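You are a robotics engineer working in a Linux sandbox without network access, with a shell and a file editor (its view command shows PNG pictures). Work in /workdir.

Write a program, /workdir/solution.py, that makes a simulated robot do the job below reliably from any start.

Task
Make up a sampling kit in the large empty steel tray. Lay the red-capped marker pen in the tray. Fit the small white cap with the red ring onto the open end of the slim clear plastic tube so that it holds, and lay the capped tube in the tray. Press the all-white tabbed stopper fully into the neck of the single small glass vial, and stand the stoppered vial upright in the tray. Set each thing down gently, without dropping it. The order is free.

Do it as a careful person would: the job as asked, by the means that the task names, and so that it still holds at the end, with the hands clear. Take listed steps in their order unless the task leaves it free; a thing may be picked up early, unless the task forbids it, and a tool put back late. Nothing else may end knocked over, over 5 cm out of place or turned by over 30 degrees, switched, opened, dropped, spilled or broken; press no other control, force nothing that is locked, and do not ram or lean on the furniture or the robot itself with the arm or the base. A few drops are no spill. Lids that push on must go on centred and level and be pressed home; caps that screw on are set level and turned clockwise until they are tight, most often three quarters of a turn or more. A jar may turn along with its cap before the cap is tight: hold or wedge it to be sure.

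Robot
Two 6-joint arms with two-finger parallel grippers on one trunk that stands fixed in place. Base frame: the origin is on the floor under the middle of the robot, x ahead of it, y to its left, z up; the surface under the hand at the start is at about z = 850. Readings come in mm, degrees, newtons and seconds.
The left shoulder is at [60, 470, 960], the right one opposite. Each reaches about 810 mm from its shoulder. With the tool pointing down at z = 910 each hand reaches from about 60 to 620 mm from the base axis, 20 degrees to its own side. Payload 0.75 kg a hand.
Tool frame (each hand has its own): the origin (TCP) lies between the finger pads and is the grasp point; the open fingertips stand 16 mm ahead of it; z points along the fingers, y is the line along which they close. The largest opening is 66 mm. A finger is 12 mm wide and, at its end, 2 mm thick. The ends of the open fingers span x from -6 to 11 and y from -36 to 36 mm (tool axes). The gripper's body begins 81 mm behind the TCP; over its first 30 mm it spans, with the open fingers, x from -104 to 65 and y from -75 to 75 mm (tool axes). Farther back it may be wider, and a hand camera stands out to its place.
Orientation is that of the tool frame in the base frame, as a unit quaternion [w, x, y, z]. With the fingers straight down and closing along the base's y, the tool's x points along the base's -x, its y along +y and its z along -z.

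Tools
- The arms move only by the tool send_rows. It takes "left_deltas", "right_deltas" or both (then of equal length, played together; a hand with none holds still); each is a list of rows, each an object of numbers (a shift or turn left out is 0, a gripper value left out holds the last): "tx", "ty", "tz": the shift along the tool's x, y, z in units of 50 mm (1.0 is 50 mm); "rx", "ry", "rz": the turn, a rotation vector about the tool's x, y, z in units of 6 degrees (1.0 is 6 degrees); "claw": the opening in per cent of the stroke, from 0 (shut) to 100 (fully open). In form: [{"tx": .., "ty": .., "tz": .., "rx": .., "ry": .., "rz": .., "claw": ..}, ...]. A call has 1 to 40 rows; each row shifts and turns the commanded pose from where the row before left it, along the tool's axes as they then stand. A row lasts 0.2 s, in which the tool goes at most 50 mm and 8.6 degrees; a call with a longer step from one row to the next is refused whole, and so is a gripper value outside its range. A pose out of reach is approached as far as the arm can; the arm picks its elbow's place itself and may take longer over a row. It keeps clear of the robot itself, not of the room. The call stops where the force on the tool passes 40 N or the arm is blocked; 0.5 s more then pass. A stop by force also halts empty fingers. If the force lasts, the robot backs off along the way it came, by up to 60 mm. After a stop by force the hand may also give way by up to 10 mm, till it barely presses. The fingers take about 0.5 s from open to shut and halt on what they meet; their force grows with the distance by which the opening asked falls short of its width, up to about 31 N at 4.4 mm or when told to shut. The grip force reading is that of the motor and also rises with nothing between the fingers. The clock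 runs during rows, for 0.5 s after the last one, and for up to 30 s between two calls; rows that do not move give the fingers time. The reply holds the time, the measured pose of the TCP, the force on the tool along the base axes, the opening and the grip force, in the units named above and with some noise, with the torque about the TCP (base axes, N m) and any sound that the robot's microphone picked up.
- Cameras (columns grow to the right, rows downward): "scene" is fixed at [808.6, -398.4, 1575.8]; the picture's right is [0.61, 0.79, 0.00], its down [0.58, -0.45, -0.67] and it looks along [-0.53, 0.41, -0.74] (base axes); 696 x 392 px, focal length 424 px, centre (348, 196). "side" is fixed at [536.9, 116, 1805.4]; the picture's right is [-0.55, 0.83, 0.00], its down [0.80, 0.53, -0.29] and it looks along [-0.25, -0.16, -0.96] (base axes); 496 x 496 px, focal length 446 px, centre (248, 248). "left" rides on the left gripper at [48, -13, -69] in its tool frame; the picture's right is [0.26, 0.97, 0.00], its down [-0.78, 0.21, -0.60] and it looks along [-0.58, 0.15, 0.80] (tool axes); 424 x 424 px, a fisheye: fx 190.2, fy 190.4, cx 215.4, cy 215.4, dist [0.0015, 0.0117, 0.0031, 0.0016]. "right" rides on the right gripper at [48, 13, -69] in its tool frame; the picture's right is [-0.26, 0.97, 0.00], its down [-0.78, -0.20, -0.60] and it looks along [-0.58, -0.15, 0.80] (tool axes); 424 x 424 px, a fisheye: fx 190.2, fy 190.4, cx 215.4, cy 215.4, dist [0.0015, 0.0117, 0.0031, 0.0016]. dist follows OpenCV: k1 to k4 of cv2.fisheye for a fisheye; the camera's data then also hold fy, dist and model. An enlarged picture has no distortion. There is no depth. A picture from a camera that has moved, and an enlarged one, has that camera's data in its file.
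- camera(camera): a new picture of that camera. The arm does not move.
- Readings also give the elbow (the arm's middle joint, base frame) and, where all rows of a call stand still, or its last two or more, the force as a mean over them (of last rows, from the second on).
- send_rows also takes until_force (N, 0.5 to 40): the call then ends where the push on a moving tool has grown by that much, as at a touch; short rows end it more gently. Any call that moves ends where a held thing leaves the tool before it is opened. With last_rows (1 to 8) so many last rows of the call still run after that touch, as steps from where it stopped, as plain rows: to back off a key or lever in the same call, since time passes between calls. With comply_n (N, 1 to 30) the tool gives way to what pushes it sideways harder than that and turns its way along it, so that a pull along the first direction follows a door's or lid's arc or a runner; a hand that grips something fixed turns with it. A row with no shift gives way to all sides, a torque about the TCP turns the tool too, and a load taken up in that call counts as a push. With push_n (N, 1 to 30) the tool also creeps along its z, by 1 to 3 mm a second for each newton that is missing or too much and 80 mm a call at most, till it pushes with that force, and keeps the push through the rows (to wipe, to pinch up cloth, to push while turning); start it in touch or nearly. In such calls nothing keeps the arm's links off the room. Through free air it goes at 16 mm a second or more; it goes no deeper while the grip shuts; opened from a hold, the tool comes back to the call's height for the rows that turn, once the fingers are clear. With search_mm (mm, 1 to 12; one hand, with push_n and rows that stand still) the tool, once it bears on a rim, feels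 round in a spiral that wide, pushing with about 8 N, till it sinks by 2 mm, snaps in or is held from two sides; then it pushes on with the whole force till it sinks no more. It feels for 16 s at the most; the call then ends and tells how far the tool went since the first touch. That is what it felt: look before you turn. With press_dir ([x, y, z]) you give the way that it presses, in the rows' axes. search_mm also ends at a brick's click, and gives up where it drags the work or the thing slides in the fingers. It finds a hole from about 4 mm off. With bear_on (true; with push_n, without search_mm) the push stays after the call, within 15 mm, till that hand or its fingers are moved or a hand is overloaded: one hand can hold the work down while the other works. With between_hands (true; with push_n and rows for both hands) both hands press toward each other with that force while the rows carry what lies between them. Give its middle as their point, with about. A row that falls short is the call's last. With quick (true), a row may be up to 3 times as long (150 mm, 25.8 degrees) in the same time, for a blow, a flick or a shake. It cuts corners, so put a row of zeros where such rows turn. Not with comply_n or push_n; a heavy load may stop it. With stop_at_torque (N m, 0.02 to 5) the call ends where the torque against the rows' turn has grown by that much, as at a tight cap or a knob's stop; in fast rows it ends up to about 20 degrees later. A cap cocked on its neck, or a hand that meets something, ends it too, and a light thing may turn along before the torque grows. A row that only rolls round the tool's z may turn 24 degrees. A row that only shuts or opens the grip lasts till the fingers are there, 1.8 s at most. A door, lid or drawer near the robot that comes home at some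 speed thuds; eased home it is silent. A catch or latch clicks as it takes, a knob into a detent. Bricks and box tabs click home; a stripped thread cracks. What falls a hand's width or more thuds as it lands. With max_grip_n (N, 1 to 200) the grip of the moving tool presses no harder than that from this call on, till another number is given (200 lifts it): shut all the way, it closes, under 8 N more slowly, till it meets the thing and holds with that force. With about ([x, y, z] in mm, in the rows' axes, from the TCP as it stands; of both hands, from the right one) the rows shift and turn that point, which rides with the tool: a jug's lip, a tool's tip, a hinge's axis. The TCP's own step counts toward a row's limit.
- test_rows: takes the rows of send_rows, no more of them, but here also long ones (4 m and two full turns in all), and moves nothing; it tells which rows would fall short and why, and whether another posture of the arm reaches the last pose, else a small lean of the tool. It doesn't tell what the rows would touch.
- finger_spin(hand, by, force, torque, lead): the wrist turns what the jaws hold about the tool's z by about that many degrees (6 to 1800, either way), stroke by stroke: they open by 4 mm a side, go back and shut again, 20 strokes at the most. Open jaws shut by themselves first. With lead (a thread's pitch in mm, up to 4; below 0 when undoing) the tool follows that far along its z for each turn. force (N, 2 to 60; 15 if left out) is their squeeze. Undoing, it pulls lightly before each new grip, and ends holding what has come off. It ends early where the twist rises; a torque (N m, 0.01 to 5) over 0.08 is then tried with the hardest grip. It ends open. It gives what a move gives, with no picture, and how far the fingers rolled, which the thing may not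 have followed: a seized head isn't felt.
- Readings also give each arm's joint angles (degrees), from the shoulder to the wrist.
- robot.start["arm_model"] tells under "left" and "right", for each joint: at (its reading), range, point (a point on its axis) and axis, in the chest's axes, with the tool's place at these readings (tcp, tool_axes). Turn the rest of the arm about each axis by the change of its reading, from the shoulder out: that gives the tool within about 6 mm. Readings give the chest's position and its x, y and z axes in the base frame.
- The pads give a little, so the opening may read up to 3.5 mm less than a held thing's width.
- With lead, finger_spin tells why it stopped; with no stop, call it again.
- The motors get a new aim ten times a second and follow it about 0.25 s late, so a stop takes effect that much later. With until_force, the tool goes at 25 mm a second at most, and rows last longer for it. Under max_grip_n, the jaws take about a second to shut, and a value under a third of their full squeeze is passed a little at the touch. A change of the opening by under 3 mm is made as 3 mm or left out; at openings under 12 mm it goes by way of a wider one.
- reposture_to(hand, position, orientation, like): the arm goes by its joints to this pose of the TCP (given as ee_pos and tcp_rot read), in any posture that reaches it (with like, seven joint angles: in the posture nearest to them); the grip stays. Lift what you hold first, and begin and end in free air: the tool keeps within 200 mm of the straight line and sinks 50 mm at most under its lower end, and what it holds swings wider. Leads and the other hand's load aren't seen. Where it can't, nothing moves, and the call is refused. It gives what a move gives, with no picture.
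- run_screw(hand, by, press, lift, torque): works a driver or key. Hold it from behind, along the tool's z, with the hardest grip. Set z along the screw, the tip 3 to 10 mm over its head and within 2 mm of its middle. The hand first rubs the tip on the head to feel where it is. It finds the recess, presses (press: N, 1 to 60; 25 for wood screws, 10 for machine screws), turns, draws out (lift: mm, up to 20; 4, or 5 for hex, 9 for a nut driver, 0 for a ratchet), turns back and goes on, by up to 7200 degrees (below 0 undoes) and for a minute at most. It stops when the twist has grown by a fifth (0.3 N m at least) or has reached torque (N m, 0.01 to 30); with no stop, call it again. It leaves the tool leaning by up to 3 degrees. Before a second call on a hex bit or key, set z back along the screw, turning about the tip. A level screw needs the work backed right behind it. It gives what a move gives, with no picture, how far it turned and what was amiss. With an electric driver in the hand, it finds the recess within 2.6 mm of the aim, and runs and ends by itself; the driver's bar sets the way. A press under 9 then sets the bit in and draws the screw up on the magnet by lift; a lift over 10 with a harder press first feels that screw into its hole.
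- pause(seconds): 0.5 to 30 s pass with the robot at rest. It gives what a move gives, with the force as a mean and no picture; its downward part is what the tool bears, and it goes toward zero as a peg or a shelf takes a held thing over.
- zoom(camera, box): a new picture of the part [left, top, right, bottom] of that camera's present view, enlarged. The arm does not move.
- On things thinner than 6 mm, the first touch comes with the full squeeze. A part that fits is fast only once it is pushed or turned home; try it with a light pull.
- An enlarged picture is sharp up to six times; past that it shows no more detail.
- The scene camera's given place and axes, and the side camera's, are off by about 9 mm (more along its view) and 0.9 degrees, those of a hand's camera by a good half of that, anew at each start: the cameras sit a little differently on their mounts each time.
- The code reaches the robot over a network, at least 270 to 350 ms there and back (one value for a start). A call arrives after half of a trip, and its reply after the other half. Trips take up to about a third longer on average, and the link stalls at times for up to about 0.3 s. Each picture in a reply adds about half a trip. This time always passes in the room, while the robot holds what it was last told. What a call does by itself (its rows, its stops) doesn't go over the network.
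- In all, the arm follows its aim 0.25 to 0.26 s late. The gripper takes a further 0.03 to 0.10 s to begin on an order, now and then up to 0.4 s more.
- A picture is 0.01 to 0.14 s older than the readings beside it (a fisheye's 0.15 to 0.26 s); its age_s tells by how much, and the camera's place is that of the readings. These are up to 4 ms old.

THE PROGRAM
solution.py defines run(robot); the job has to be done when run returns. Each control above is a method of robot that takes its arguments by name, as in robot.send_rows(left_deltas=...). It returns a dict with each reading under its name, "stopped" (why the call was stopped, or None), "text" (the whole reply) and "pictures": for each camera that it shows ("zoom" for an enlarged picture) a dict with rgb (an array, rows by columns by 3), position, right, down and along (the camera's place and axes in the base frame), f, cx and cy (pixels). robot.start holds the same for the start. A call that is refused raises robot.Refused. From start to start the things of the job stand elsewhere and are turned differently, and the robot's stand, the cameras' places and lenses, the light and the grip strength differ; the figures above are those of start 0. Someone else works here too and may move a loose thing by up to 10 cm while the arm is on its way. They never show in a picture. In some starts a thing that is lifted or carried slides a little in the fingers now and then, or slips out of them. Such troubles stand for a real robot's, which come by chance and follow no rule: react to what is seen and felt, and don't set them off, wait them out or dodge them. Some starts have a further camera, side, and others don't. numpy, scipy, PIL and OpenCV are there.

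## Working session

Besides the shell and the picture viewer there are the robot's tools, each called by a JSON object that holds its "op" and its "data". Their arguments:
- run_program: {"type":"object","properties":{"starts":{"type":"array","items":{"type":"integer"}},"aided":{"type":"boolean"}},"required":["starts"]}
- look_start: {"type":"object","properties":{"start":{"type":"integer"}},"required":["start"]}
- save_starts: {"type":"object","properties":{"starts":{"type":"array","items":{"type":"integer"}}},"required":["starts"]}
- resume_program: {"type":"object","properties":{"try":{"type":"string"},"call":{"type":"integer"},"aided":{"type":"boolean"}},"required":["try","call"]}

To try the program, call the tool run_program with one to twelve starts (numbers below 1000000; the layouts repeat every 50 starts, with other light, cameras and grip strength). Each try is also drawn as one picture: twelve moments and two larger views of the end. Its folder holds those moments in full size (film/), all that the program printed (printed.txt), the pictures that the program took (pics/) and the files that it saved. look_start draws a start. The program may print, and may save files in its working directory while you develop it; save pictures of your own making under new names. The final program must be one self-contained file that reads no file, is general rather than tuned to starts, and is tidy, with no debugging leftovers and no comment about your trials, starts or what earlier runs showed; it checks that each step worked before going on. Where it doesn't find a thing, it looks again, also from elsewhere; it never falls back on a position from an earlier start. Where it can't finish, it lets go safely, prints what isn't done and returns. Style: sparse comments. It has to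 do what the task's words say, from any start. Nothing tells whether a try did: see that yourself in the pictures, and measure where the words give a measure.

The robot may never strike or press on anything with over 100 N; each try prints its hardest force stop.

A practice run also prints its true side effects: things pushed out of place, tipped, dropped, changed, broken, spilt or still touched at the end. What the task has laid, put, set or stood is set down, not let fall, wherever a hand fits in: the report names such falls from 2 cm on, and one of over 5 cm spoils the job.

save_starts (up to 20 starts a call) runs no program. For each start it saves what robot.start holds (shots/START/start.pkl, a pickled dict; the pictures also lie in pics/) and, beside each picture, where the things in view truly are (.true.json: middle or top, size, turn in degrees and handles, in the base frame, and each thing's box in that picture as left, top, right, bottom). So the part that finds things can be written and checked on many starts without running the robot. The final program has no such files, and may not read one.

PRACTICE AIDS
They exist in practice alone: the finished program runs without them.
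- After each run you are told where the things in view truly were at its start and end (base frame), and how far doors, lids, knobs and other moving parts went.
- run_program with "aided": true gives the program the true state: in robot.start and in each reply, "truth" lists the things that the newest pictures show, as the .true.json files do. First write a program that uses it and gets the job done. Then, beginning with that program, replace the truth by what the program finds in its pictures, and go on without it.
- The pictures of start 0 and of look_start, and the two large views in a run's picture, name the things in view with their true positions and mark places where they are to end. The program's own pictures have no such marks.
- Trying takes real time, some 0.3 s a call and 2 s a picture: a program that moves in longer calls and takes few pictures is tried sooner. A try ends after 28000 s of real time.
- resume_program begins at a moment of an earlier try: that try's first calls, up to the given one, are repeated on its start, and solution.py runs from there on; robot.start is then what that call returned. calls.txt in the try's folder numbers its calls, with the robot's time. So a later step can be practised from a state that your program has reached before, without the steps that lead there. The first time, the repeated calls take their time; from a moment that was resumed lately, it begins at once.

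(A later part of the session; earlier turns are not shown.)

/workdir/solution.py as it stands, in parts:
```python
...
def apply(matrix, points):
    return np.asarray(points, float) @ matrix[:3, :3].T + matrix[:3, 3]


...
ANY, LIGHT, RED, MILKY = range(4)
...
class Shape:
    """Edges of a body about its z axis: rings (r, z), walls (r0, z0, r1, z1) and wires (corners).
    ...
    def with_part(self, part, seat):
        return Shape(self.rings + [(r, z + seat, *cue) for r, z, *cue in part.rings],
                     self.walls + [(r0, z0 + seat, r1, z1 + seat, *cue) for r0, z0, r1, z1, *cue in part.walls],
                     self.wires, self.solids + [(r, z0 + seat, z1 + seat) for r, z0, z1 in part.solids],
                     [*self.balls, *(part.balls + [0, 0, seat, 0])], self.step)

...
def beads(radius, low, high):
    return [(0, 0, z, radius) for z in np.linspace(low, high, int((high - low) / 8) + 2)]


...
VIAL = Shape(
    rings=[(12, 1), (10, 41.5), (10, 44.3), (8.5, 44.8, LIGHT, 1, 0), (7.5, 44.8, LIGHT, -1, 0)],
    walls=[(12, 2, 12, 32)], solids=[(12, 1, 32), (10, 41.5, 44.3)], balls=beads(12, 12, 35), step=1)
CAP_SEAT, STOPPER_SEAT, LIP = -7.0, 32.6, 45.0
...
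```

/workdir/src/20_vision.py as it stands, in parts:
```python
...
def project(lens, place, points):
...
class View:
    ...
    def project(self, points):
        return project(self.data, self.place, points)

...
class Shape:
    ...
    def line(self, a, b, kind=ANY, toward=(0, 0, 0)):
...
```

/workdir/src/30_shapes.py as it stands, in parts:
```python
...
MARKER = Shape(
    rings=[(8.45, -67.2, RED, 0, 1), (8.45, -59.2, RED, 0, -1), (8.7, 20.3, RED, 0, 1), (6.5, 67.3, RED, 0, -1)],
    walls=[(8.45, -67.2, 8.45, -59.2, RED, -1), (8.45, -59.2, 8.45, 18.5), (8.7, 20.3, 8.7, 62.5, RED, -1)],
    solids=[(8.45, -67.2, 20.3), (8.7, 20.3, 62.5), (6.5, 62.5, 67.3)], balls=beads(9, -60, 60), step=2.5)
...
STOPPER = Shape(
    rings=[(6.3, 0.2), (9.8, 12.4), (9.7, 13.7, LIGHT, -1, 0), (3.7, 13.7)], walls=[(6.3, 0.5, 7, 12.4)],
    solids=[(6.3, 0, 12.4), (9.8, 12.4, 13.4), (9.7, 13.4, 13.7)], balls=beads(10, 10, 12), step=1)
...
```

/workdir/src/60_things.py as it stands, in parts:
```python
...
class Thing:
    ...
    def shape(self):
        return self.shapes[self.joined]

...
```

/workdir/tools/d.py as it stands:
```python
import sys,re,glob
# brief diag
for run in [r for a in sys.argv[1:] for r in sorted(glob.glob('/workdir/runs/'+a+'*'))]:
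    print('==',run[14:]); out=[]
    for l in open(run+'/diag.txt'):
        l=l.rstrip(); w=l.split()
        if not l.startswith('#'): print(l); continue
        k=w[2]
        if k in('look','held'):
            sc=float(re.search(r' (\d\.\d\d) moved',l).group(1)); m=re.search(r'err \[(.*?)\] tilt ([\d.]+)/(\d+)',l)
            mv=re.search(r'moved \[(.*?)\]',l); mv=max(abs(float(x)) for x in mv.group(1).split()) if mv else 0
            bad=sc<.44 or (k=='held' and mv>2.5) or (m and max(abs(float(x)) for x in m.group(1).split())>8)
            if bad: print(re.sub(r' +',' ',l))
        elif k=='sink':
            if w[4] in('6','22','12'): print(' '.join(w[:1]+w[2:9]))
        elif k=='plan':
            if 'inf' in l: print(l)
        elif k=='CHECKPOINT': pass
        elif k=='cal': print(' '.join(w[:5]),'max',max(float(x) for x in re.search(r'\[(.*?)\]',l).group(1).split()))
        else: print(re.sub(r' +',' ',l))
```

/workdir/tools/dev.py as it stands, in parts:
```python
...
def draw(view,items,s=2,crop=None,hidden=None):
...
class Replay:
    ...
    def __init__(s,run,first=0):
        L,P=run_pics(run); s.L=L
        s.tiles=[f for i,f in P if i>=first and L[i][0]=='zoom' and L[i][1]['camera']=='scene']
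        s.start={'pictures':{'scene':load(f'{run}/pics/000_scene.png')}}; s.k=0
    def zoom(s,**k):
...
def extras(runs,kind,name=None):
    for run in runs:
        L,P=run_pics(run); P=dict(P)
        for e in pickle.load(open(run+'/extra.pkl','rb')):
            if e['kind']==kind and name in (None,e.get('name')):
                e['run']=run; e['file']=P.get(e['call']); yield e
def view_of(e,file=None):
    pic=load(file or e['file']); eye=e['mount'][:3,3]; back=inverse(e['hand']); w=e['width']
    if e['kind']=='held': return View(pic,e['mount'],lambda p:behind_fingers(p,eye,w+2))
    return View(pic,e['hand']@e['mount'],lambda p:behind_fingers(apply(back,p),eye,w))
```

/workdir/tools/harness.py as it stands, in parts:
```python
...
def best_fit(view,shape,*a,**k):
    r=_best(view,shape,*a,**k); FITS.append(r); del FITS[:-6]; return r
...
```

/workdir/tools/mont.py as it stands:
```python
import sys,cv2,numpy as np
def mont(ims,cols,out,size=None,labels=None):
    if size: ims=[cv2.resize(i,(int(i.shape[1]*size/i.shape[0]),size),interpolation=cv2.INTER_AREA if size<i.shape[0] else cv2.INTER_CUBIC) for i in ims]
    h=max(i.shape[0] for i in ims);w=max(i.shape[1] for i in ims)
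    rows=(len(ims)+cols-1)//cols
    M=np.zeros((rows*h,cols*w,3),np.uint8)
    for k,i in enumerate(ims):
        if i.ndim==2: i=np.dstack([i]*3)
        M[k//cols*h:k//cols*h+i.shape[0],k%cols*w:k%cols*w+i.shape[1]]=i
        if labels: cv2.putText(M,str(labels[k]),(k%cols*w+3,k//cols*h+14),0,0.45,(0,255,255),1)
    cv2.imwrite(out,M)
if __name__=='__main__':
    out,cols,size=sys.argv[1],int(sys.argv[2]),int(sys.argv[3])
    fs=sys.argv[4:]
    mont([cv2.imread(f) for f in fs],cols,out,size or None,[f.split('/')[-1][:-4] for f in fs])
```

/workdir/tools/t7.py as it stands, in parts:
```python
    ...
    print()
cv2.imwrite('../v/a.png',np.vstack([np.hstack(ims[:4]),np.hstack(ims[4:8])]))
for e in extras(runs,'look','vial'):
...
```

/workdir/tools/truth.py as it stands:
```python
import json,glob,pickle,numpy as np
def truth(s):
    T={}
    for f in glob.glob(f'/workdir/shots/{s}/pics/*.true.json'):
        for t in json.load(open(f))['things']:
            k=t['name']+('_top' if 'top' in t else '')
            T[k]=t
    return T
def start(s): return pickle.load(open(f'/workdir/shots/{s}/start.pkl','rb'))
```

{"op": "run_program", "data": {"starts": [0,2,5], "aided": true}}

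```text
start 0: the program ran to its end; ended at 1097 s after 443 calls; force stops 0; side effects: none; picture: runs/029_start0/film.png
truly, at the start (base frame, mm): marker pen middle [444.0, 230.0, 859.0], turned 2.0 degrees; steel instrument tray top [542.0, -21.0, 851.0], turned -36.0 degrees; plastic reservoir tube middle [348.0, 72.0, 859.0], turned -91.0 degrees; white tabbed stopper middle [356.0, -288.0, 860.0], turned 42.0 degrees; vial neck top [453.0, -295.0, 882.0], turned -68.0 degrees; empty glass vial middle [453.0, -295.0, 872.0], turned -68.0 degrees; red-ringed cap middle [300.0, -50.0, 864.0], turned -90.0 degrees; steel instrument tray middle [542.0, -21.0, 861.0], turned -36.0 degrees
truly, at the end (base frame, mm): marker pen middle [518.0, -28.0, 860.0], turned -40.0 degrees; steel instrument tray top [542.0, -21.0, 851.0], turned -36.0 degrees; plastic reservoir tube middle [546.0, -5.0, 861.0], turned -132.0 degrees; white tabbed stopper middle [601.0, -57.0, 894.0], turned 177.0 degrees; vial neck top [601.0, -57.0, 884.0], turned 40.0 degrees; empty glass vial middle [601.0, -57.0, 874.0], turned 40.0 degrees
truly, parts that move: lab balance tare button slides from 0 (shut) to 2 (open) mm: -0 at the start, -0 to -0 on the way, -0 at the end; lab balance side door slides from 0 (shut) to 108 (open) mm: 0 at the start, 0 to 0 on the way, 0 at the end; front carton flap turns from 0 (shut) to 180 (open) degrees: 104 at the start, 104 to 104 on the way, 104 at the end; back carton flap turns from 0 (shut) to 180 (open) degrees: 104 at the start, 104 to 104 on the way, 104 at the end
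The kit is made up.

start 2: the program ran to its end; ended at 1284 s after 519 calls; force stops 0; side effects: none; picture: runs/029_start2/film.png
truly, at the start (base frame, mm): marker pen middle [369.0, 187.0, 859.0], turned 74.0 degrees; steel instrument tray top [543.0, -82.0, 851.0], turned -178.0 degrees; plastic reservoir tube middle [298.0, 22.0, 859.0], turned -91.0 degrees; white tabbed stopper middle [209.0, -147.0, 860.0], turned -162.0 degrees; vial neck top [485.0, -190.0, 882.0], turned 76.0 degrees; empty glass vial middle [485.0, -190.0, 872.0], turned 76.0 degrees; red-ringed cap middle [250.0, -100.0, 864.0], turned -90.0 degrees; steel instrument tray middle [543.0, -82.0, 861.0], turned -178.0 degrees
truly, at the end (base frame, mm): marker pen middle [535.0, -108.0, 860.0], turned -2.0 degrees; steel instrument tray top [543.0, -82.0, 851.0], turned -178.0 degrees; plastic reservoir tube middle [532.0, -61.0, 861.0], turned -82.0 degrees; white tabbed stopper middle [609.0, -73.0, 894.0], turned -165.0 degrees; vial neck top [609.0, -74.0, 884.0], turned 114.0 degrees; empty glass vial middle [609.0, -74.0, 874.0], turned 114.0 degrees; red-ringed cap middle [474.0, -69.0, 862.0], turned -82.0 degrees
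truly, parts that move: lab balance tare button slides from 0 (shut) to 2 (open) mm: -0 at the start, -0 to -0 on the way, -0 at the end; lab balance side door slides from 0 (shut) to 108 (open) mm: 0 at the start, 0 to 0 on the way, 0 at the end; front carton flap turns from 0 (shut) to 180 (open) degrees: 104 at the start, 104 to 104 on the way, 104 at the end; back carton flap turns from 0 (shut) to 180 (open) degrees: 104 at the start, 104 to 104 on the way, 104 at the end; second drawer slides from 0 (shut) to 455 (open) mm: 0 at the start, 0 to 0 on the way, 0 at the end
The kit is made up.

start 5: the program ran to its end; ended at 432 s after 143 calls; force stops 0; side effects: marker on the floor; marker was dropped, not set down; picture: runs/029_start5/film.png
truly, at the start (base frame, mm): marker pen middle [390.0, 180.0, 859.0], turned 9.0 degrees; steel instrument tray top [476.0, -74.0, 851.0], turned -66.0 degrees; plastic reservoir tube middle [298.0, 22.0, 859.0], turned -91.0 degrees; white tabbed stopper middle [295.0, -181.0, 860.0], turned -43.0 degrees; vial neck top [442.0, -228.0, 882.0], turned 152.0 degrees; empty glass vial middle [442.0, -228.0, 872.0], turned 152.0 degrees; red-ringed cap middle [250.0, -100.0, 864.0], turned -90.0 degrees; steel instrument tray middle [476.0, -74.0, 861.0], turned -66.0 degrees; lab balance tare button middle [691.0, 120.0, 911.0], slid to -0.0 (shut 0.0, open 2.0)
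truly, at the end (base frame, mm): marker pen middle [216.0, 396.0, 8.0], turned 179.0 degrees; steel instrument tray top [476.0, -74.0, 851.0], turned -66.0 degrees; plastic reservoir tube middle [298.0, 22.0, 859.0], turned -91.0 degrees; white tabbed stopper middle [295.0, -181.0, 860.0], turned -43.0 degrees; vial neck top [360.0, -220.0, 882.0], turned 154.0 degrees; empty glass vial middle [360.0, -220.0, 872.0], turned 154.0 degrees; red-ringed cap middle [250.0, -100.0, 864.0], turned -90.0 degrees; steel instrument tray middle [476.0, -74.0, 861.0], turned -66.0 degrees
truly, parts that move: lab balance tare button slides from 0 (shut) to 2 (open) mm: -0 at the start, -0 to -0 on the way, -0 at the end; lab balance side door slides from 0 (shut) to 108 (open) mm: 0 at the start, 0 to 0 on the way, 0 at the end; front carton flap turns from 0 (shut) to 180 (open) degrees: 104 at the start, 104 to 104 on the way, 104 at the end
Starting over: no way to move the marker.
Starting over: no way to move the marker.
Starting over: no way to move the marker.
Starting over: no way to move the marker.
Starting over: no way to move the marker.
Starting over: no way to move the marker.
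Starting over: no way to move the marker.
Starting over: no way to move the marker.
Not done: lay the marker in the tray; cap the tube; lay the tube in the tray; put the stopper in the vial; press the stopper home; stand the vial in the tray
```

```bash
cd /workdir; python3 tools/d.py 029_start0 029_start2; cat runs/029_start5/diag.txt | head -70
```

```text
== 029_start0
#3 t2 fingers left 0.92 [-1.09 0.34 -1.04]
#4 t2 fingers right 0.94 [ 8.93 5.29 -8.41]
#47 t186 cal True 14 max 1.9
#50 t200 look l tray (96) 0.85 moved [0.1 0.7 0.4] err [-3. -9.8 0.4] tilt 0.1/0
#50 t200 search marker
#61 t226 search cap
#67 t256 search vial
#70 t278 look r vial (48) 0.88 moved [ -8.3 -20.8 -3.6] err [-3.9 -9.1 -3.2] tilt 0.5/0
#71 t278 look r vial (rec:.83:.62) 0.83 moved [-0.2 -0. 0.1] err [-4. -9.1 -3.1] tilt 0.8/0
#71 t278 search stopper
#75 t295 search tube
#81 t317 STEP ['lay the marker in the tray']
#95 t351 look l tray (96) 0.69 moved [ 0.1 -0.4 -0.5] err [ -2.9 -10.1 -0.2] tilt 0.1/0
#96 t351 held l marker w15.7 far0.75 0.68 moved [-0.4 0. 0.6] [ 0.1 -0.1 0.1] err [-0.6 -9.4 -1.7] tilt 89.5/3
#123 t403 look l marker (12) 0.74 moved [-0.1 -1.4 -0.2] err [-0.4 -9.7 -1.9] tilt 89.9/0
#123 t403 STEP ['cap the tube']
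#152 t473 meeting left [260.93 -73.5 954. ] tilt 75 cam down [-50. 54. 66. -77. 75. 119.] [ 61. 28. 71. 7. 78. -31.]
#202 sink r 6 left -0.3 n 18
#214 t598 SOUND snap
#228 sink r 22 left -0.1 n 26
#232 t634 STEP ['lay the tube in the tray']
#236 t650 held l tube w16.8 far0.75 0.76 moved [ 0.2 -0.1 0.3] [ 0. -0.1 -0.1] err [-1. -8.4 0. ] tilt 89.4/90
#265 t715 look l tube (10) 0.68 moved [ 0.5 -0.8 -0.5] err [-0.2 -8.4 0.4] tilt 89.0/89
#268 t720 look l tube (5) 0.66 moved [ 0.2 0.1 -0.3] err [-0. -8.4 0.2] tilt 89.0/89
#276 t742 look l tray (96) 0.77 moved [0.8 0.3 0.3] err [-2.1 -9.8 0.1] tilt 0.1/0
#277 t742 held l tube w17.1 far0.67 0.67 moved [-0.2 0.3 -0.2] [ 0.4 -0.5 -0.6] err [ -1.6 -10.3 -0.5] tilt 89.9/90
#307 t800 look l tube (12) 0.69 moved [-1.2 -1.4 0.1] err [ -1.6 -10.6 -0.7] tilt 89.2/89
#307 t800 STEP ['put the stopper in the vial']
#322 t834 held r stopper w17.9 far0.36 0.36 moved [-0. 0. -0.1] [ 0.1 -0.3 0. ] err [-3.8 -9. -3. ] tilt 0.8/1
#323 t834 look r vial (10) 0.79 moved [-0.1 0.3 -0.1] err [-4.2 -8.9 -3.2] tilt 0.7/0
#325 t839 held r stopper w17.9 far0.33 0.33 moved [ 0.8 0.2 -1.8] [ 0.2 -1.6 0. ] err [-4. -8.5 -1.2] tilt 1.4/2
#326 t839 look r vial (4) 0.75 moved [-0.6 -0. 3.3] err [-4.8 -8.9 0. ] tilt 0.5/0
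#339 sink r 6 left 0.1 n 13
#341 t869 STEP ['press the stopper home']
#344 t873 look r vial (8) 0.55 moved [ 0.1 -0.1 -1.6] err [-4.8 -8.9 -1.5] tilt 0.7/0
#346 t878 look r vial (8) 0.63 moved [ 0.8 -0.2 -1.1] err [-4. -9.2 -2.6] tilt 0.8/0
#368 sink r 12 left 5.3 n 20
#369 t921 STEP ['stand the vial in the tray']
#373 t932 look r vial (10) 0.69 moved [-0.8 -0.4 -0.3] err [-4.7 -8.5 -2.9] tilt 0.3/0
#376 t937 look r vial (5) 0.71 moved [-0.3 -0.1 0.1] err [-5.1 -8.6 -2.8] tilt 0.2/0
#381 t946 held r vial w22.7 far0.70 0.67 moved [-0. -0.3 0.4] [-0.5 0.4 -0.5] err [-3.8 -9.1 -4. ] tilt 0.8/0
#385 t959 look r tray (96) 0.93 moved [ 0.5 -0.8 -1. ] err [ -1.7 -10.6 -0.9] tilt 0.2/0
#386 t959 held r vial w22.7 far0.65 0.64 moved [0.1 0.3 0. ] [-0.3 0.5 -0.2] err [ -0.6 -10.6 -3.3] tilt 0.7/0
#420 t1024 look r vial (12) 0.67 moved [-0.7 2.3 0.2] err [ -1.9 -10.5 -3.3] tilt 0.2/0
#420 t1024 STEP []
#426 t1045 look l tray (96) 0.84 moved [-1.2 0.8 1.5] err [-2.9 -9.8 0.6] tilt 0.1/0
#430 t1060 look r marker (48) 0.72 moved [-1. 0.4 -0. ] err [-1.4 -9.2 -2. ] tilt 90.0/0
#431 t1060 look r marker (rec:.70) 0.70 moved [-0.1 0.1 0.4] err [-1.5 -9.2 -1.6] tilt 90.0/0
#434 t1069 look r vial (48) 0.65 moved [-0.2 -0.3 1.1] err [ -2.1 -10.8 -2.2] tilt 0.2/0
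#435 t1069 look r vial (rec:.49:.63) 0.63 moved [ 0.5 0.1 -0.6] err [ -1.6 -10.6 -2.8] tilt 0.5/0
#440 t1086 look l tube (48) 0.70 moved [ 0.5 -0.4 -0.7] err [ -1.1 -11. -1.5] tilt 89.1/89
#441 t1086 look l tube (rec:.69:.70) 0.70 moved [-0.8 0.4 1.3] err [ -1.9 -10.6 -0.1] tilt 89.3/89
#443 t1097 end; cpu 167
== 029_start2
#3 t2 fingers left 0.98 [ 2.33 0.43 -3.87]
#4 t2 fingers right 0.93 [-1.34 1.09 3.12]
#49 t198 cal True 14 max 2.1
#52 t213 search marker
#63 t241 search cap
#69 t274 search vial
#73 t298 search stopper
#77 t318 search tube
#83 t341 STEP ['lay the marker in the tray']
#172 t539 STEP ['cap the tube']
#196 t597 meeting left [271.3 -51.03 954. ] tilt 75 cam down [-47. 53. 69. -80. 77. 121.] [ 63. 34. 62. -0. 85. -37.]
#252 sink r 6 left -2.1 n 21
#264 t739 SOUND snap
#281 sink r 22 left 0.3 n 29
#285 t783 STEP ['lay the tube in the tray']
#365 t956 STEP ['put the stopper in the vial']
#407 sink r 6 left -0.1 n 20
#409 t1046 STEP ['press the stopper home']
#447 sink r 12 left 6.7 n 29
#448 t1125 STEP ['stand the vial in the tray']
#500 t1236 STEP []
#519 t1284 end; cpu 177
#3 t2 fingers left 0.81 [ 1.85 -1.71  2.32]
#4 t2 fingers right 0.98 [ 4.83  1.96 -1.94]
#50 t189 cal True 14 [0.8 1.8 0.9 1.5 0.5 1.5 1.  0.9 1.4 1.3 1.6 1.5 0.4 2.3] [12.3   6.26 -1.  ]
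#53 t202 look r tray (96) 0.83 moved [ 0.3  0.6 -0.6] err [-8.   1.8 -0.6] tilt 0.3/0
#53 t202 search marker
#63 t228 look l marker (48) 0.79 moved [ 1.8  8.1 -0.5] err [-9.4  1.6 -0.5] tilt 90.0/0
#64 t228 look l marker (rec:.79) 0.79 moved [ 0.2 -0.   0.5] err [-9.2  1.5 -0.1] tilt 90.0/0
#64 t228 search cap
#69 t252 look r cap (48) 0.78 moved [ 5.2  2.  -1.3] err [-7.3  0.7 -1.3] tilt 0.1/0
#70 t252 look r cap (rec:.77) 0.77 moved [ 0.1 -0.  -0.1] err [-7.2  0.7 -1.4] tilt 0.5/0
#70 t252 search vial
#73 t269 look r vial (48) 0.25 moved [23.5 20.5  0.3] err [90.  13.   0.7] tilt 0.1/0
#74 t269 look r vial (rec:.24:.25) 0.24 moved [-1.6 21.3  0. ] err [88.5 34.2  0.7] tilt 0.1/0
#77 t276 look r vial (48) 0.37 moved [-53.2  15.4  -0.6] err [  2.3   4.7 -10.6] tilt 90.0/0
#78 t276 look r vial (rec:.35:.32) 0.35 moved [ 0.  -0.4 -0.1] err [  2.3   4.3 -10.6] tilt 90.0/0
#81 t284 look r vial (48) 0.89 moved [ 16.6 -43.8  -1.3] err [-5.9  1.1 -0.9] tilt 0.7/0
#82 t284 look r vial (rec:.86:.70) 0.86 moved [ 0.1 -0.1 -0.1] err [-5.8  1.1 -1.1] tilt 0.6/0
#82 t284 search stopper
#85 t297 look r stopper (48) 0.84 moved [ 7.7  0.9 -0.9] err [-6.3  1.2 -0.9] tilt 0.0/0
#86 t297 look r stopper (rec:.77) 0.77 moved [ 0.1  0.1 -0.6] err [-6.2  1.3 -1.5] tilt 0.0/0
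#86 t297 search tube
#91 t318 look l tube (48) 0.71 moved [26.5  3.1 -0.1] err [-8.1 -0.1  0.5] tilt 88.9/89
#92 t318 look l tube (rec:.68:.59) 0.68 moved [-0.3 -0.2  1. ] err [-8.4 -0.2  1.5] tilt 88.9/89
#92 t318 STEP ['lay the marker in the tray']
#92 t318 CHECKPOINT 0
#92 t318 plan marker 3.9 left [342. 175. 855.] tilt 30 -> [458. -16. 856.] tilt 30 True
#96 t332 look l marker (10) 0.73 moved [-0.6 -0.1  0.3] err [-9.8  1.4  0.2] tilt 90.0/0
#98 t335 look l marker (5) 0.71 moved [ 0.5 -0.7 -0.2] err [-9.3  0.7 -0. ] tilt 89.9/0
#104 t346 held l marker w15.5 far0.79 0.79 moved [30.3  2.6 26.4] [-1.7 37.5 -1.8] err [-22.5   1.5 -37.9] tilt 127.4/0 FAR
#104 t346 plan marker inf left False -> [449. -57. 871.] tilt 68 True
#104 t346 TROUBLE no way to move the marker
#106 t353 plan marker inf left False -> [316. 254. 870.] tilt 68 True
#106 t353 TROUBLE no way to move the marker
#108 t357 plan marker inf left False -> [364. 132. 870.] tilt 68 True
#108 t357 TROUBLE no way to move the marker
#110 t361 plan marker inf left False -> [394. 134. 870.] tilt 68 True
#110 t361 TROUBLE no way to move the marker
#112 t366 plan marker inf left False -> [306. 241. 870.] tilt 68 True
#112 t366 TROUBLE no way to move the marker
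#114 t370 plan marker inf left False -> [410. 206. 870.] tilt 68 True
#114 t370 TROUBLE no way to move the marker
#116 t374 plan marker inf left False -> [461. 142. 870.] tilt 68 True
#116 t374 TROUBLE no way to move the marker
#118 t378 plan marker inf left False -> [439. 187. 870.] tilt 68 True
#118 t378 TROUBLE no way to move the marker
#141 t428 sink l 5 left -0.1 n 20 miss [0.09 0.26] max 0.6 push 0.0 [-4.4  1.2  0.3]
#142 t429 SOUND thud, thud
#143 t432 end; cpu 105
```

View /workdir/runs/029_start5/film.png

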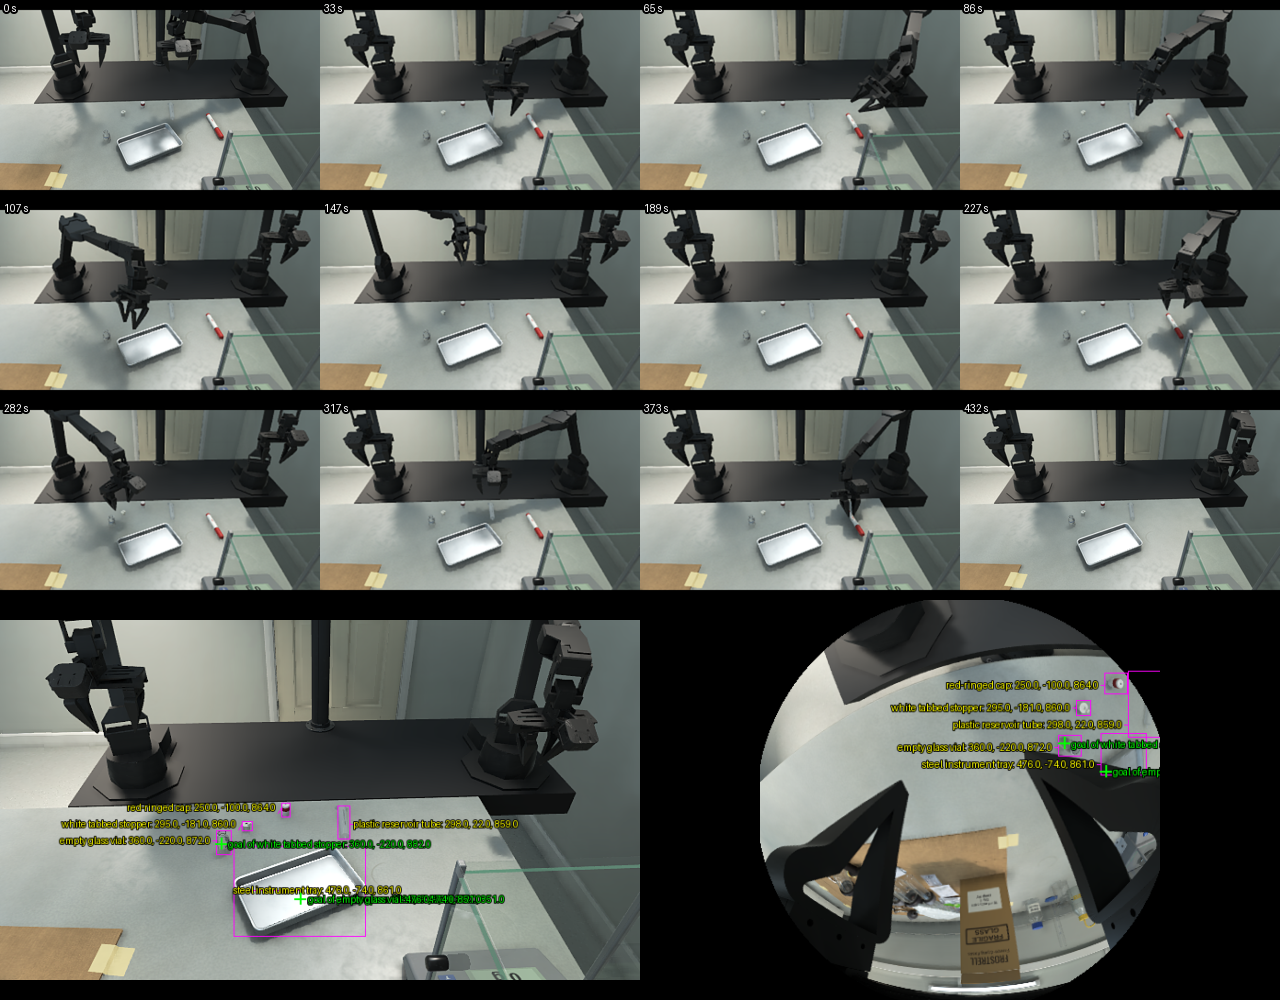

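```bash
cd /workdir/tools; cat > t9.py <<'E'
from dev import *
e=list(extras(['../runs/029_start5'],'held'))[0]; v=view_of(e)
a=draw(v,[(MARKER,e['place'])],s=1.4); b=draw(v,[(MARKER,e['prior'])],s=1.4)
s,p=best_fit(v,MARKER,[e['prior']],[2,1,2,2,2.5,2]); print(s); c=draw(v,[(MARKER,p)],s=1.4)
E=[e for e in extras(['../runs/029_start0'],'held','stopper')]
row=[draw(view_of(e),[(STOPPER,e['place'])],s=1.4) for e in E[:3]]
cv2.imwrite('../v/a.png',np.vstack([np.hstack([a,b,c]),np.hstack(row)]))
# bench from above
import truth as TR
ims=[]
for k in range(30):
    st=TR.start(k); P=st['pictures']; v=View(P['scene'])
    X,Y=np.meshgrid(np.arange(100,800,3.),np.arange(550,-550,-3.),indexing='ij')
    px=v.project(np.dstack([X,Y,0*X+850])).astype(np.float32)
    im=cv2.remap(P['scene']['rgb'][:,:,::-1].copy(),px,None,cv2.INTER_LINEAR)[::-1].copy()
    for y in (-400,-300,300,400): cv2.line(im,(int((550-y)/3),0),(int((550-y)/3),im.shape[0]),(0,255,255),1)
    for x in (200,): cv2.line(im,(0,int((800-x)/3)),(im.shape[1],int((800-x)/3)),(0,255,0),1)
    cv2.putText(im,str(k),(3,14),0,.5,(0,0,255),1); ims.append(im)
cv2.imwrite('../v/b.png',np.vstack([np.hstack(ims[i:i+5]) for i in range(0,30,5)]))
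E
python3 t9.py
```

```text
0.6973006641229492
```

View /workdir/v/a.png

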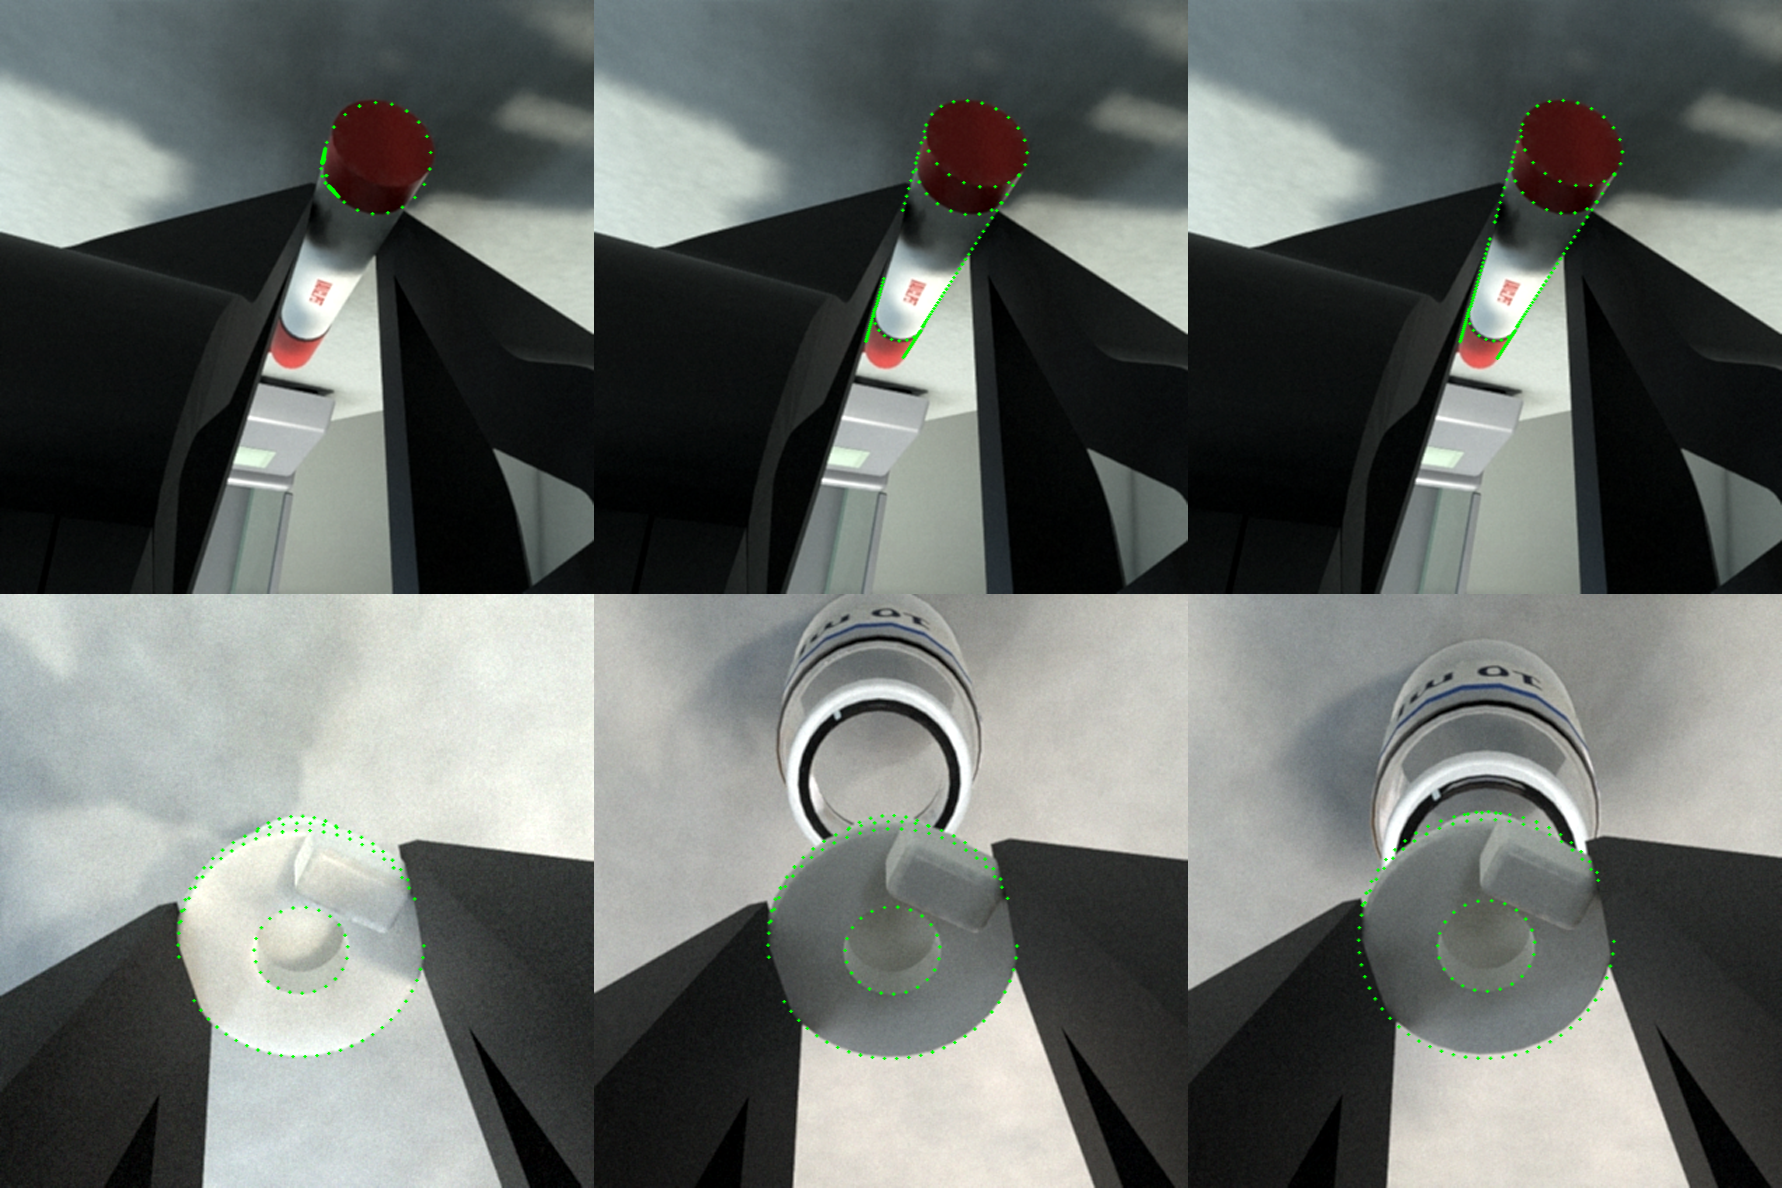

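View /workdir/v/b.png

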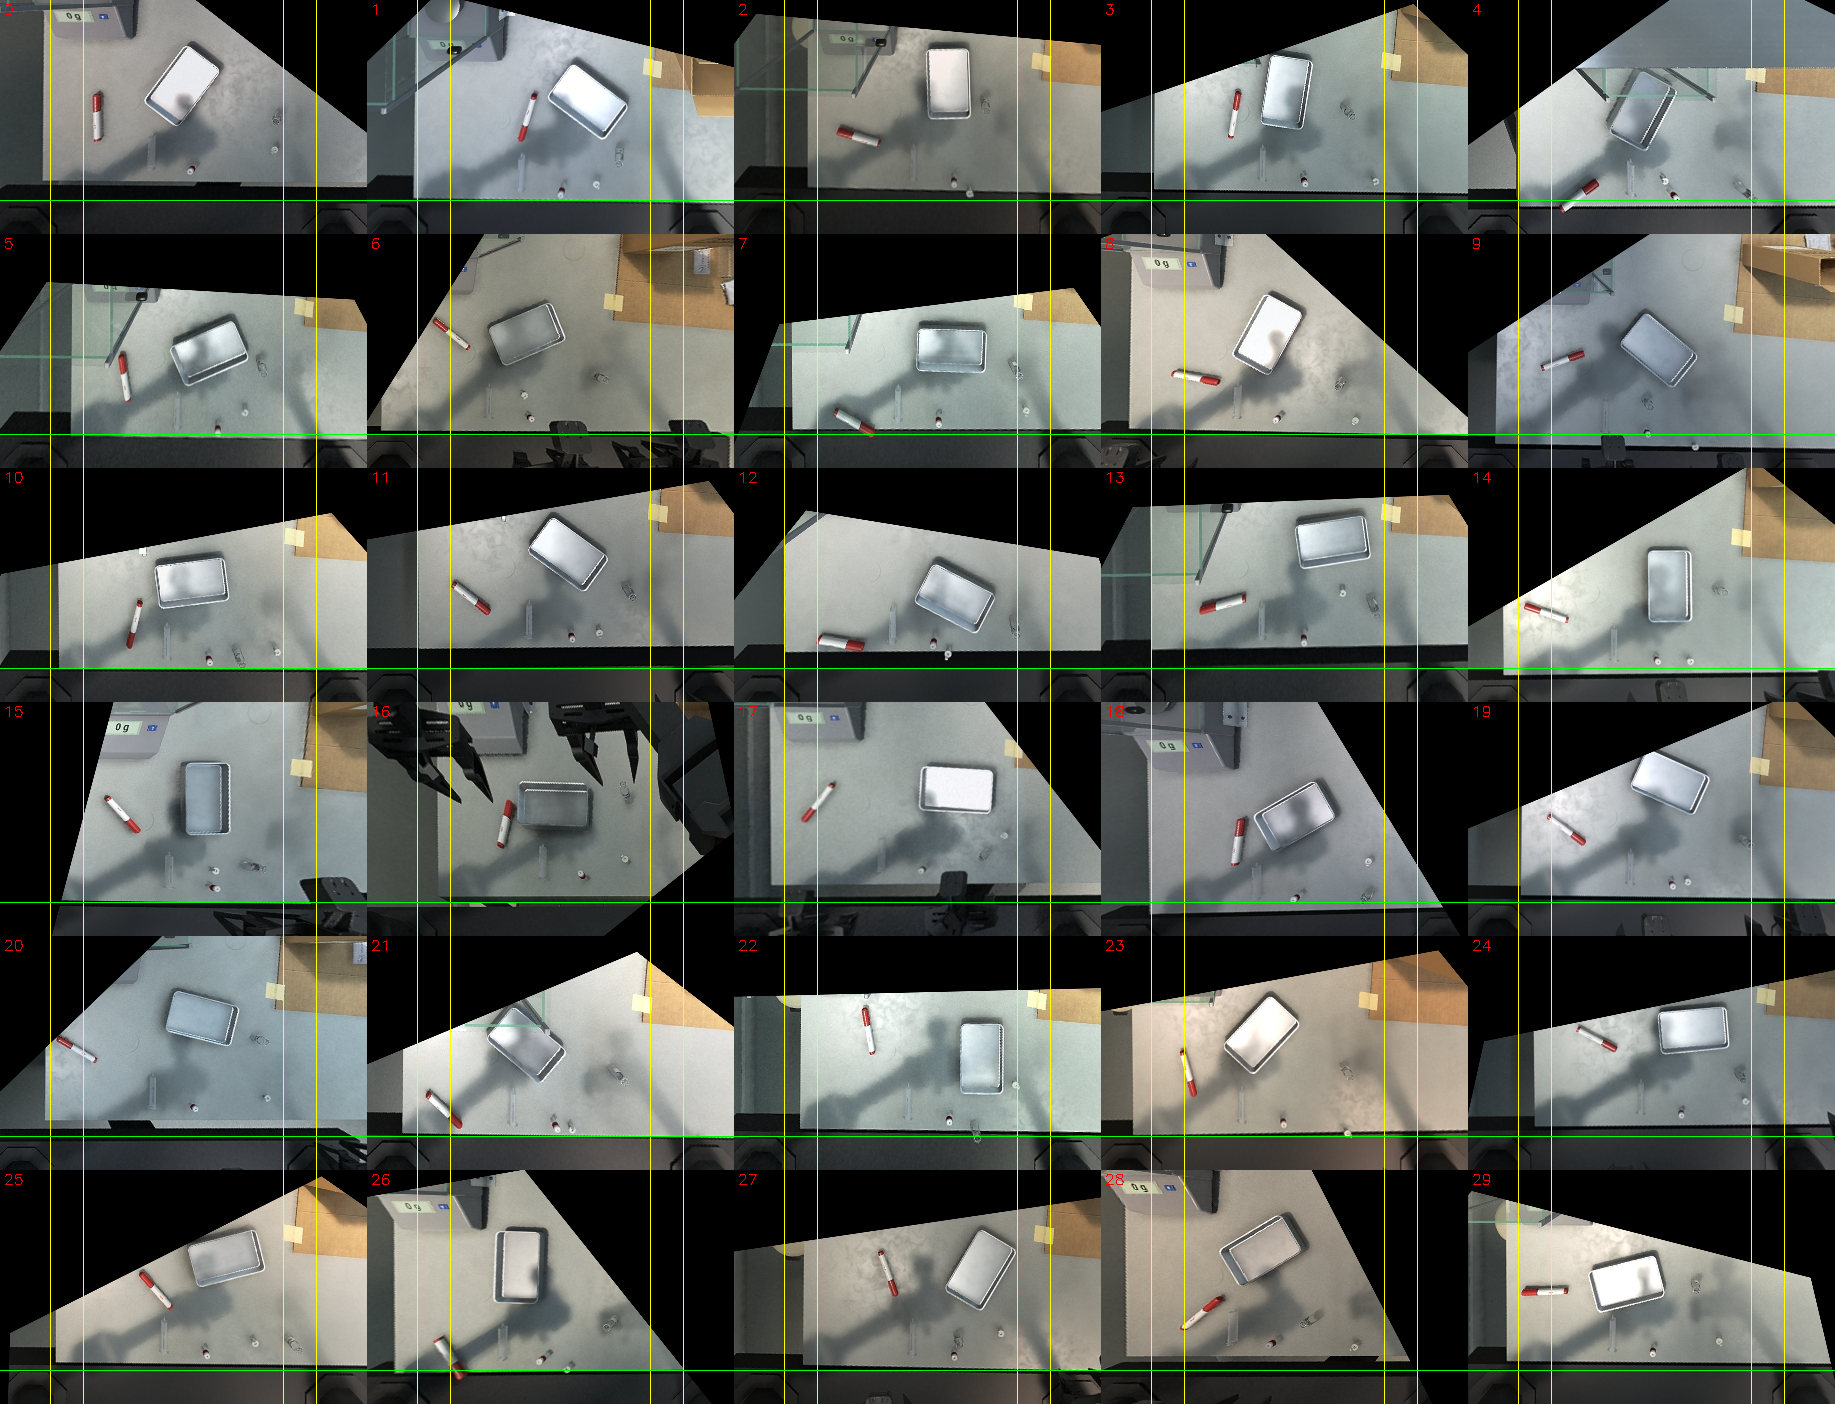

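```bash
cd /workdir/tools; ls -l --time-style=full-iso ../runs/029_*/log.pkl ../runs/029_*/solution.py | cut -c30-; cat > t6.py <<'E'
from dev import *
runs=sorted(glob.glob('../runs/02[89]_start*'))+['../runs/027_start1']
E=[e for e in extras(runs,'look','stopper')]; V=[view_of(e) for e in E]
H=[e for e in extras(runs,'held','stopper')]; W=[view_of(e) for e in H]
K=[e for e in extras(runs,'look','vial') if e['shape']=='STOPPERED']; U=[view_of(e) for e in K]
print(len(E),len(H),len(K))
def stopper(r0=6.3,z0=.2,R=9.8,z1=12.4,R2=9.7,z2=13.7,ri=3.7,r1=7,cue=(LIGHT,-1,0),low=True):
    return Shape(rings=[(r0, z0)]+[(R, z1)]*low+[(R2, z2, *cue)]+[(ri, z2)]*(ri>0), walls=[(r0, 0.5, r1, z1)],
    solids=[(r0, 0, z1), (R, z1, z2-.3), (R2, z2-.3, z2)], balls=beads(10, 10, 12), step=1)
def ev(tag,S):
    out=[];o2=[];o3=[]
    for e,v in zip(E,V):
        s,p=best_fit(v,S,[e['place']],[5,5,2,.5,.5,2]); out.append([s,*(apply(p,[0,0,10])-e['truth']['centre'])])
    for e,v in zip(H,W):
        s,p=best_fit(v,S,[e['place'],e['prior']],[2,1,2,2,2.5,2]); o2.append([s,*(apply(e['hand']@p,[0,0,10])-e['truth']['centre'])])
    J=VIAL.with_part(S,STOPPER_SEAT)
    for e,v in zip(K,U):
        s,p=best_fit(v,J,[e['place']],[5,5,2,.5,.5,2]); o3.append([s,*(apply(p,[0,0,22.4])-e['truth']['centre'])])
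    print(tag,*['| %.2f/%.2f z %.1f+-%.1f'%(o[:,0].min(),o[:,0].mean(),o[:,3].mean(),o[:,3].std()) for o in map(np.array,(out,o2,o3))])
ev('base',stopper())
for k in (dict(cue=()),dict(cue=(),R2=9.8),dict(cue=(),R2=9.6),dict(cue=(),ri=0),dict(cue=(),low=False),dict(cue=(),ri=3.8),dict(cue=(),ri=3.6),dict(cue=(),z1=12.8),dict(cue=(),z1=12.8,R=9.7),dict(cue=(),z1=13,R=9.9,R2=9.5)): ev(k,stopper(**k))
E
python3 t6.py
```

```text
799 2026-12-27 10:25:30.072294666 +0000 ../runs/029_start0/log.pkl
435 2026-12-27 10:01:24.341432913 +0000 ../runs/029_start0/solution.py
733 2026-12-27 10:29:13.500304090 +0000 ../runs/029_start2/log.pkl
435 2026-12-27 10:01:21.788076896 +0000 ../runs/029_start2/solution.py
314 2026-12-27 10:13:08.856263403 +0000 ../runs/029_start5/log.pkl
435 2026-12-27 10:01:24.024242656 +0000 ../runs/029_start5/solution.py
38 15 35
base | 0.56/0.70 z -1.1+-0.9 | 0.33/0.52 z -1.3+-1.0 | 0.57/0.68 z -1.1+-1.4
{'cue': ()} | 0.57/0.72 z -1.1+-0.8 | 0.55/0.61 z -1.4+-1.1 | 0.60/0.70 z -1.0+-1.4
{'cue': (), 'R2': 9.8} | 0.57/0.72 z -1.8+-0.8 | 0.52/0.60 z -1.9+-1.1 | 0.62/0.70 z -1.3+-1.4
{'cue': (), 'R2': 9.6} | 0.52/0.68 z -0.5+-0.9 | 0.55/0.62 z -1.2+-1.1 | 0.58/0.69 z -0.8+-1.3
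{'cue': (), 'ri': 0} | 0.55/0.73 z -1.1+-0.9 | 0.56/0.63 z -1.6+-1.0 | 0.60/0.70 z -1.0+-1.4
{'cue': (), 'low': False} | 0.54/0.72 z -0.6+-1.0 | 0.59/0.64 z -1.7+-0.8 | 0.56/0.69 z -1.1+-1.4
{'cue': (), 'ri': 3.8} | 0.58/0.71 z -1.2+-0.9 | 0.58/0.63 z -1.6+-1.1 | 0.60/0.70 z -1.1+-1.4
{'cue': (), 'ri': 3.6} | 0.51/0.69 z -1.1+-0.8 | 0.52/0.58 z -1.5+-1.0 | 0.61/0.70 z -1.0+-1.4
{'cue': (), 'z1': 12.8} | 0.59/0.72 z -0.9+-0.8 | 0.55/0.61 z -1.2+-1.2 | 0.57/0.67 z -1.0+-1.3
{'cue': (), 'z1': 12.8, 'R': 9.7} | 0.57/0.72 z -0.5+-0.7 | 0.54/0.59 z -1.5+-0.9 | 0.55/0.67 z -1.0+-1.4
{'cue': (), 'z1': 13, 'R': 9.9, 'R2': 9.5} | 0.49/0.63 z -0.3+-1.3 | 0.58/0.63 z -0.8+-1.1 | 0.55/0.64 z -0.7+-1.4
```

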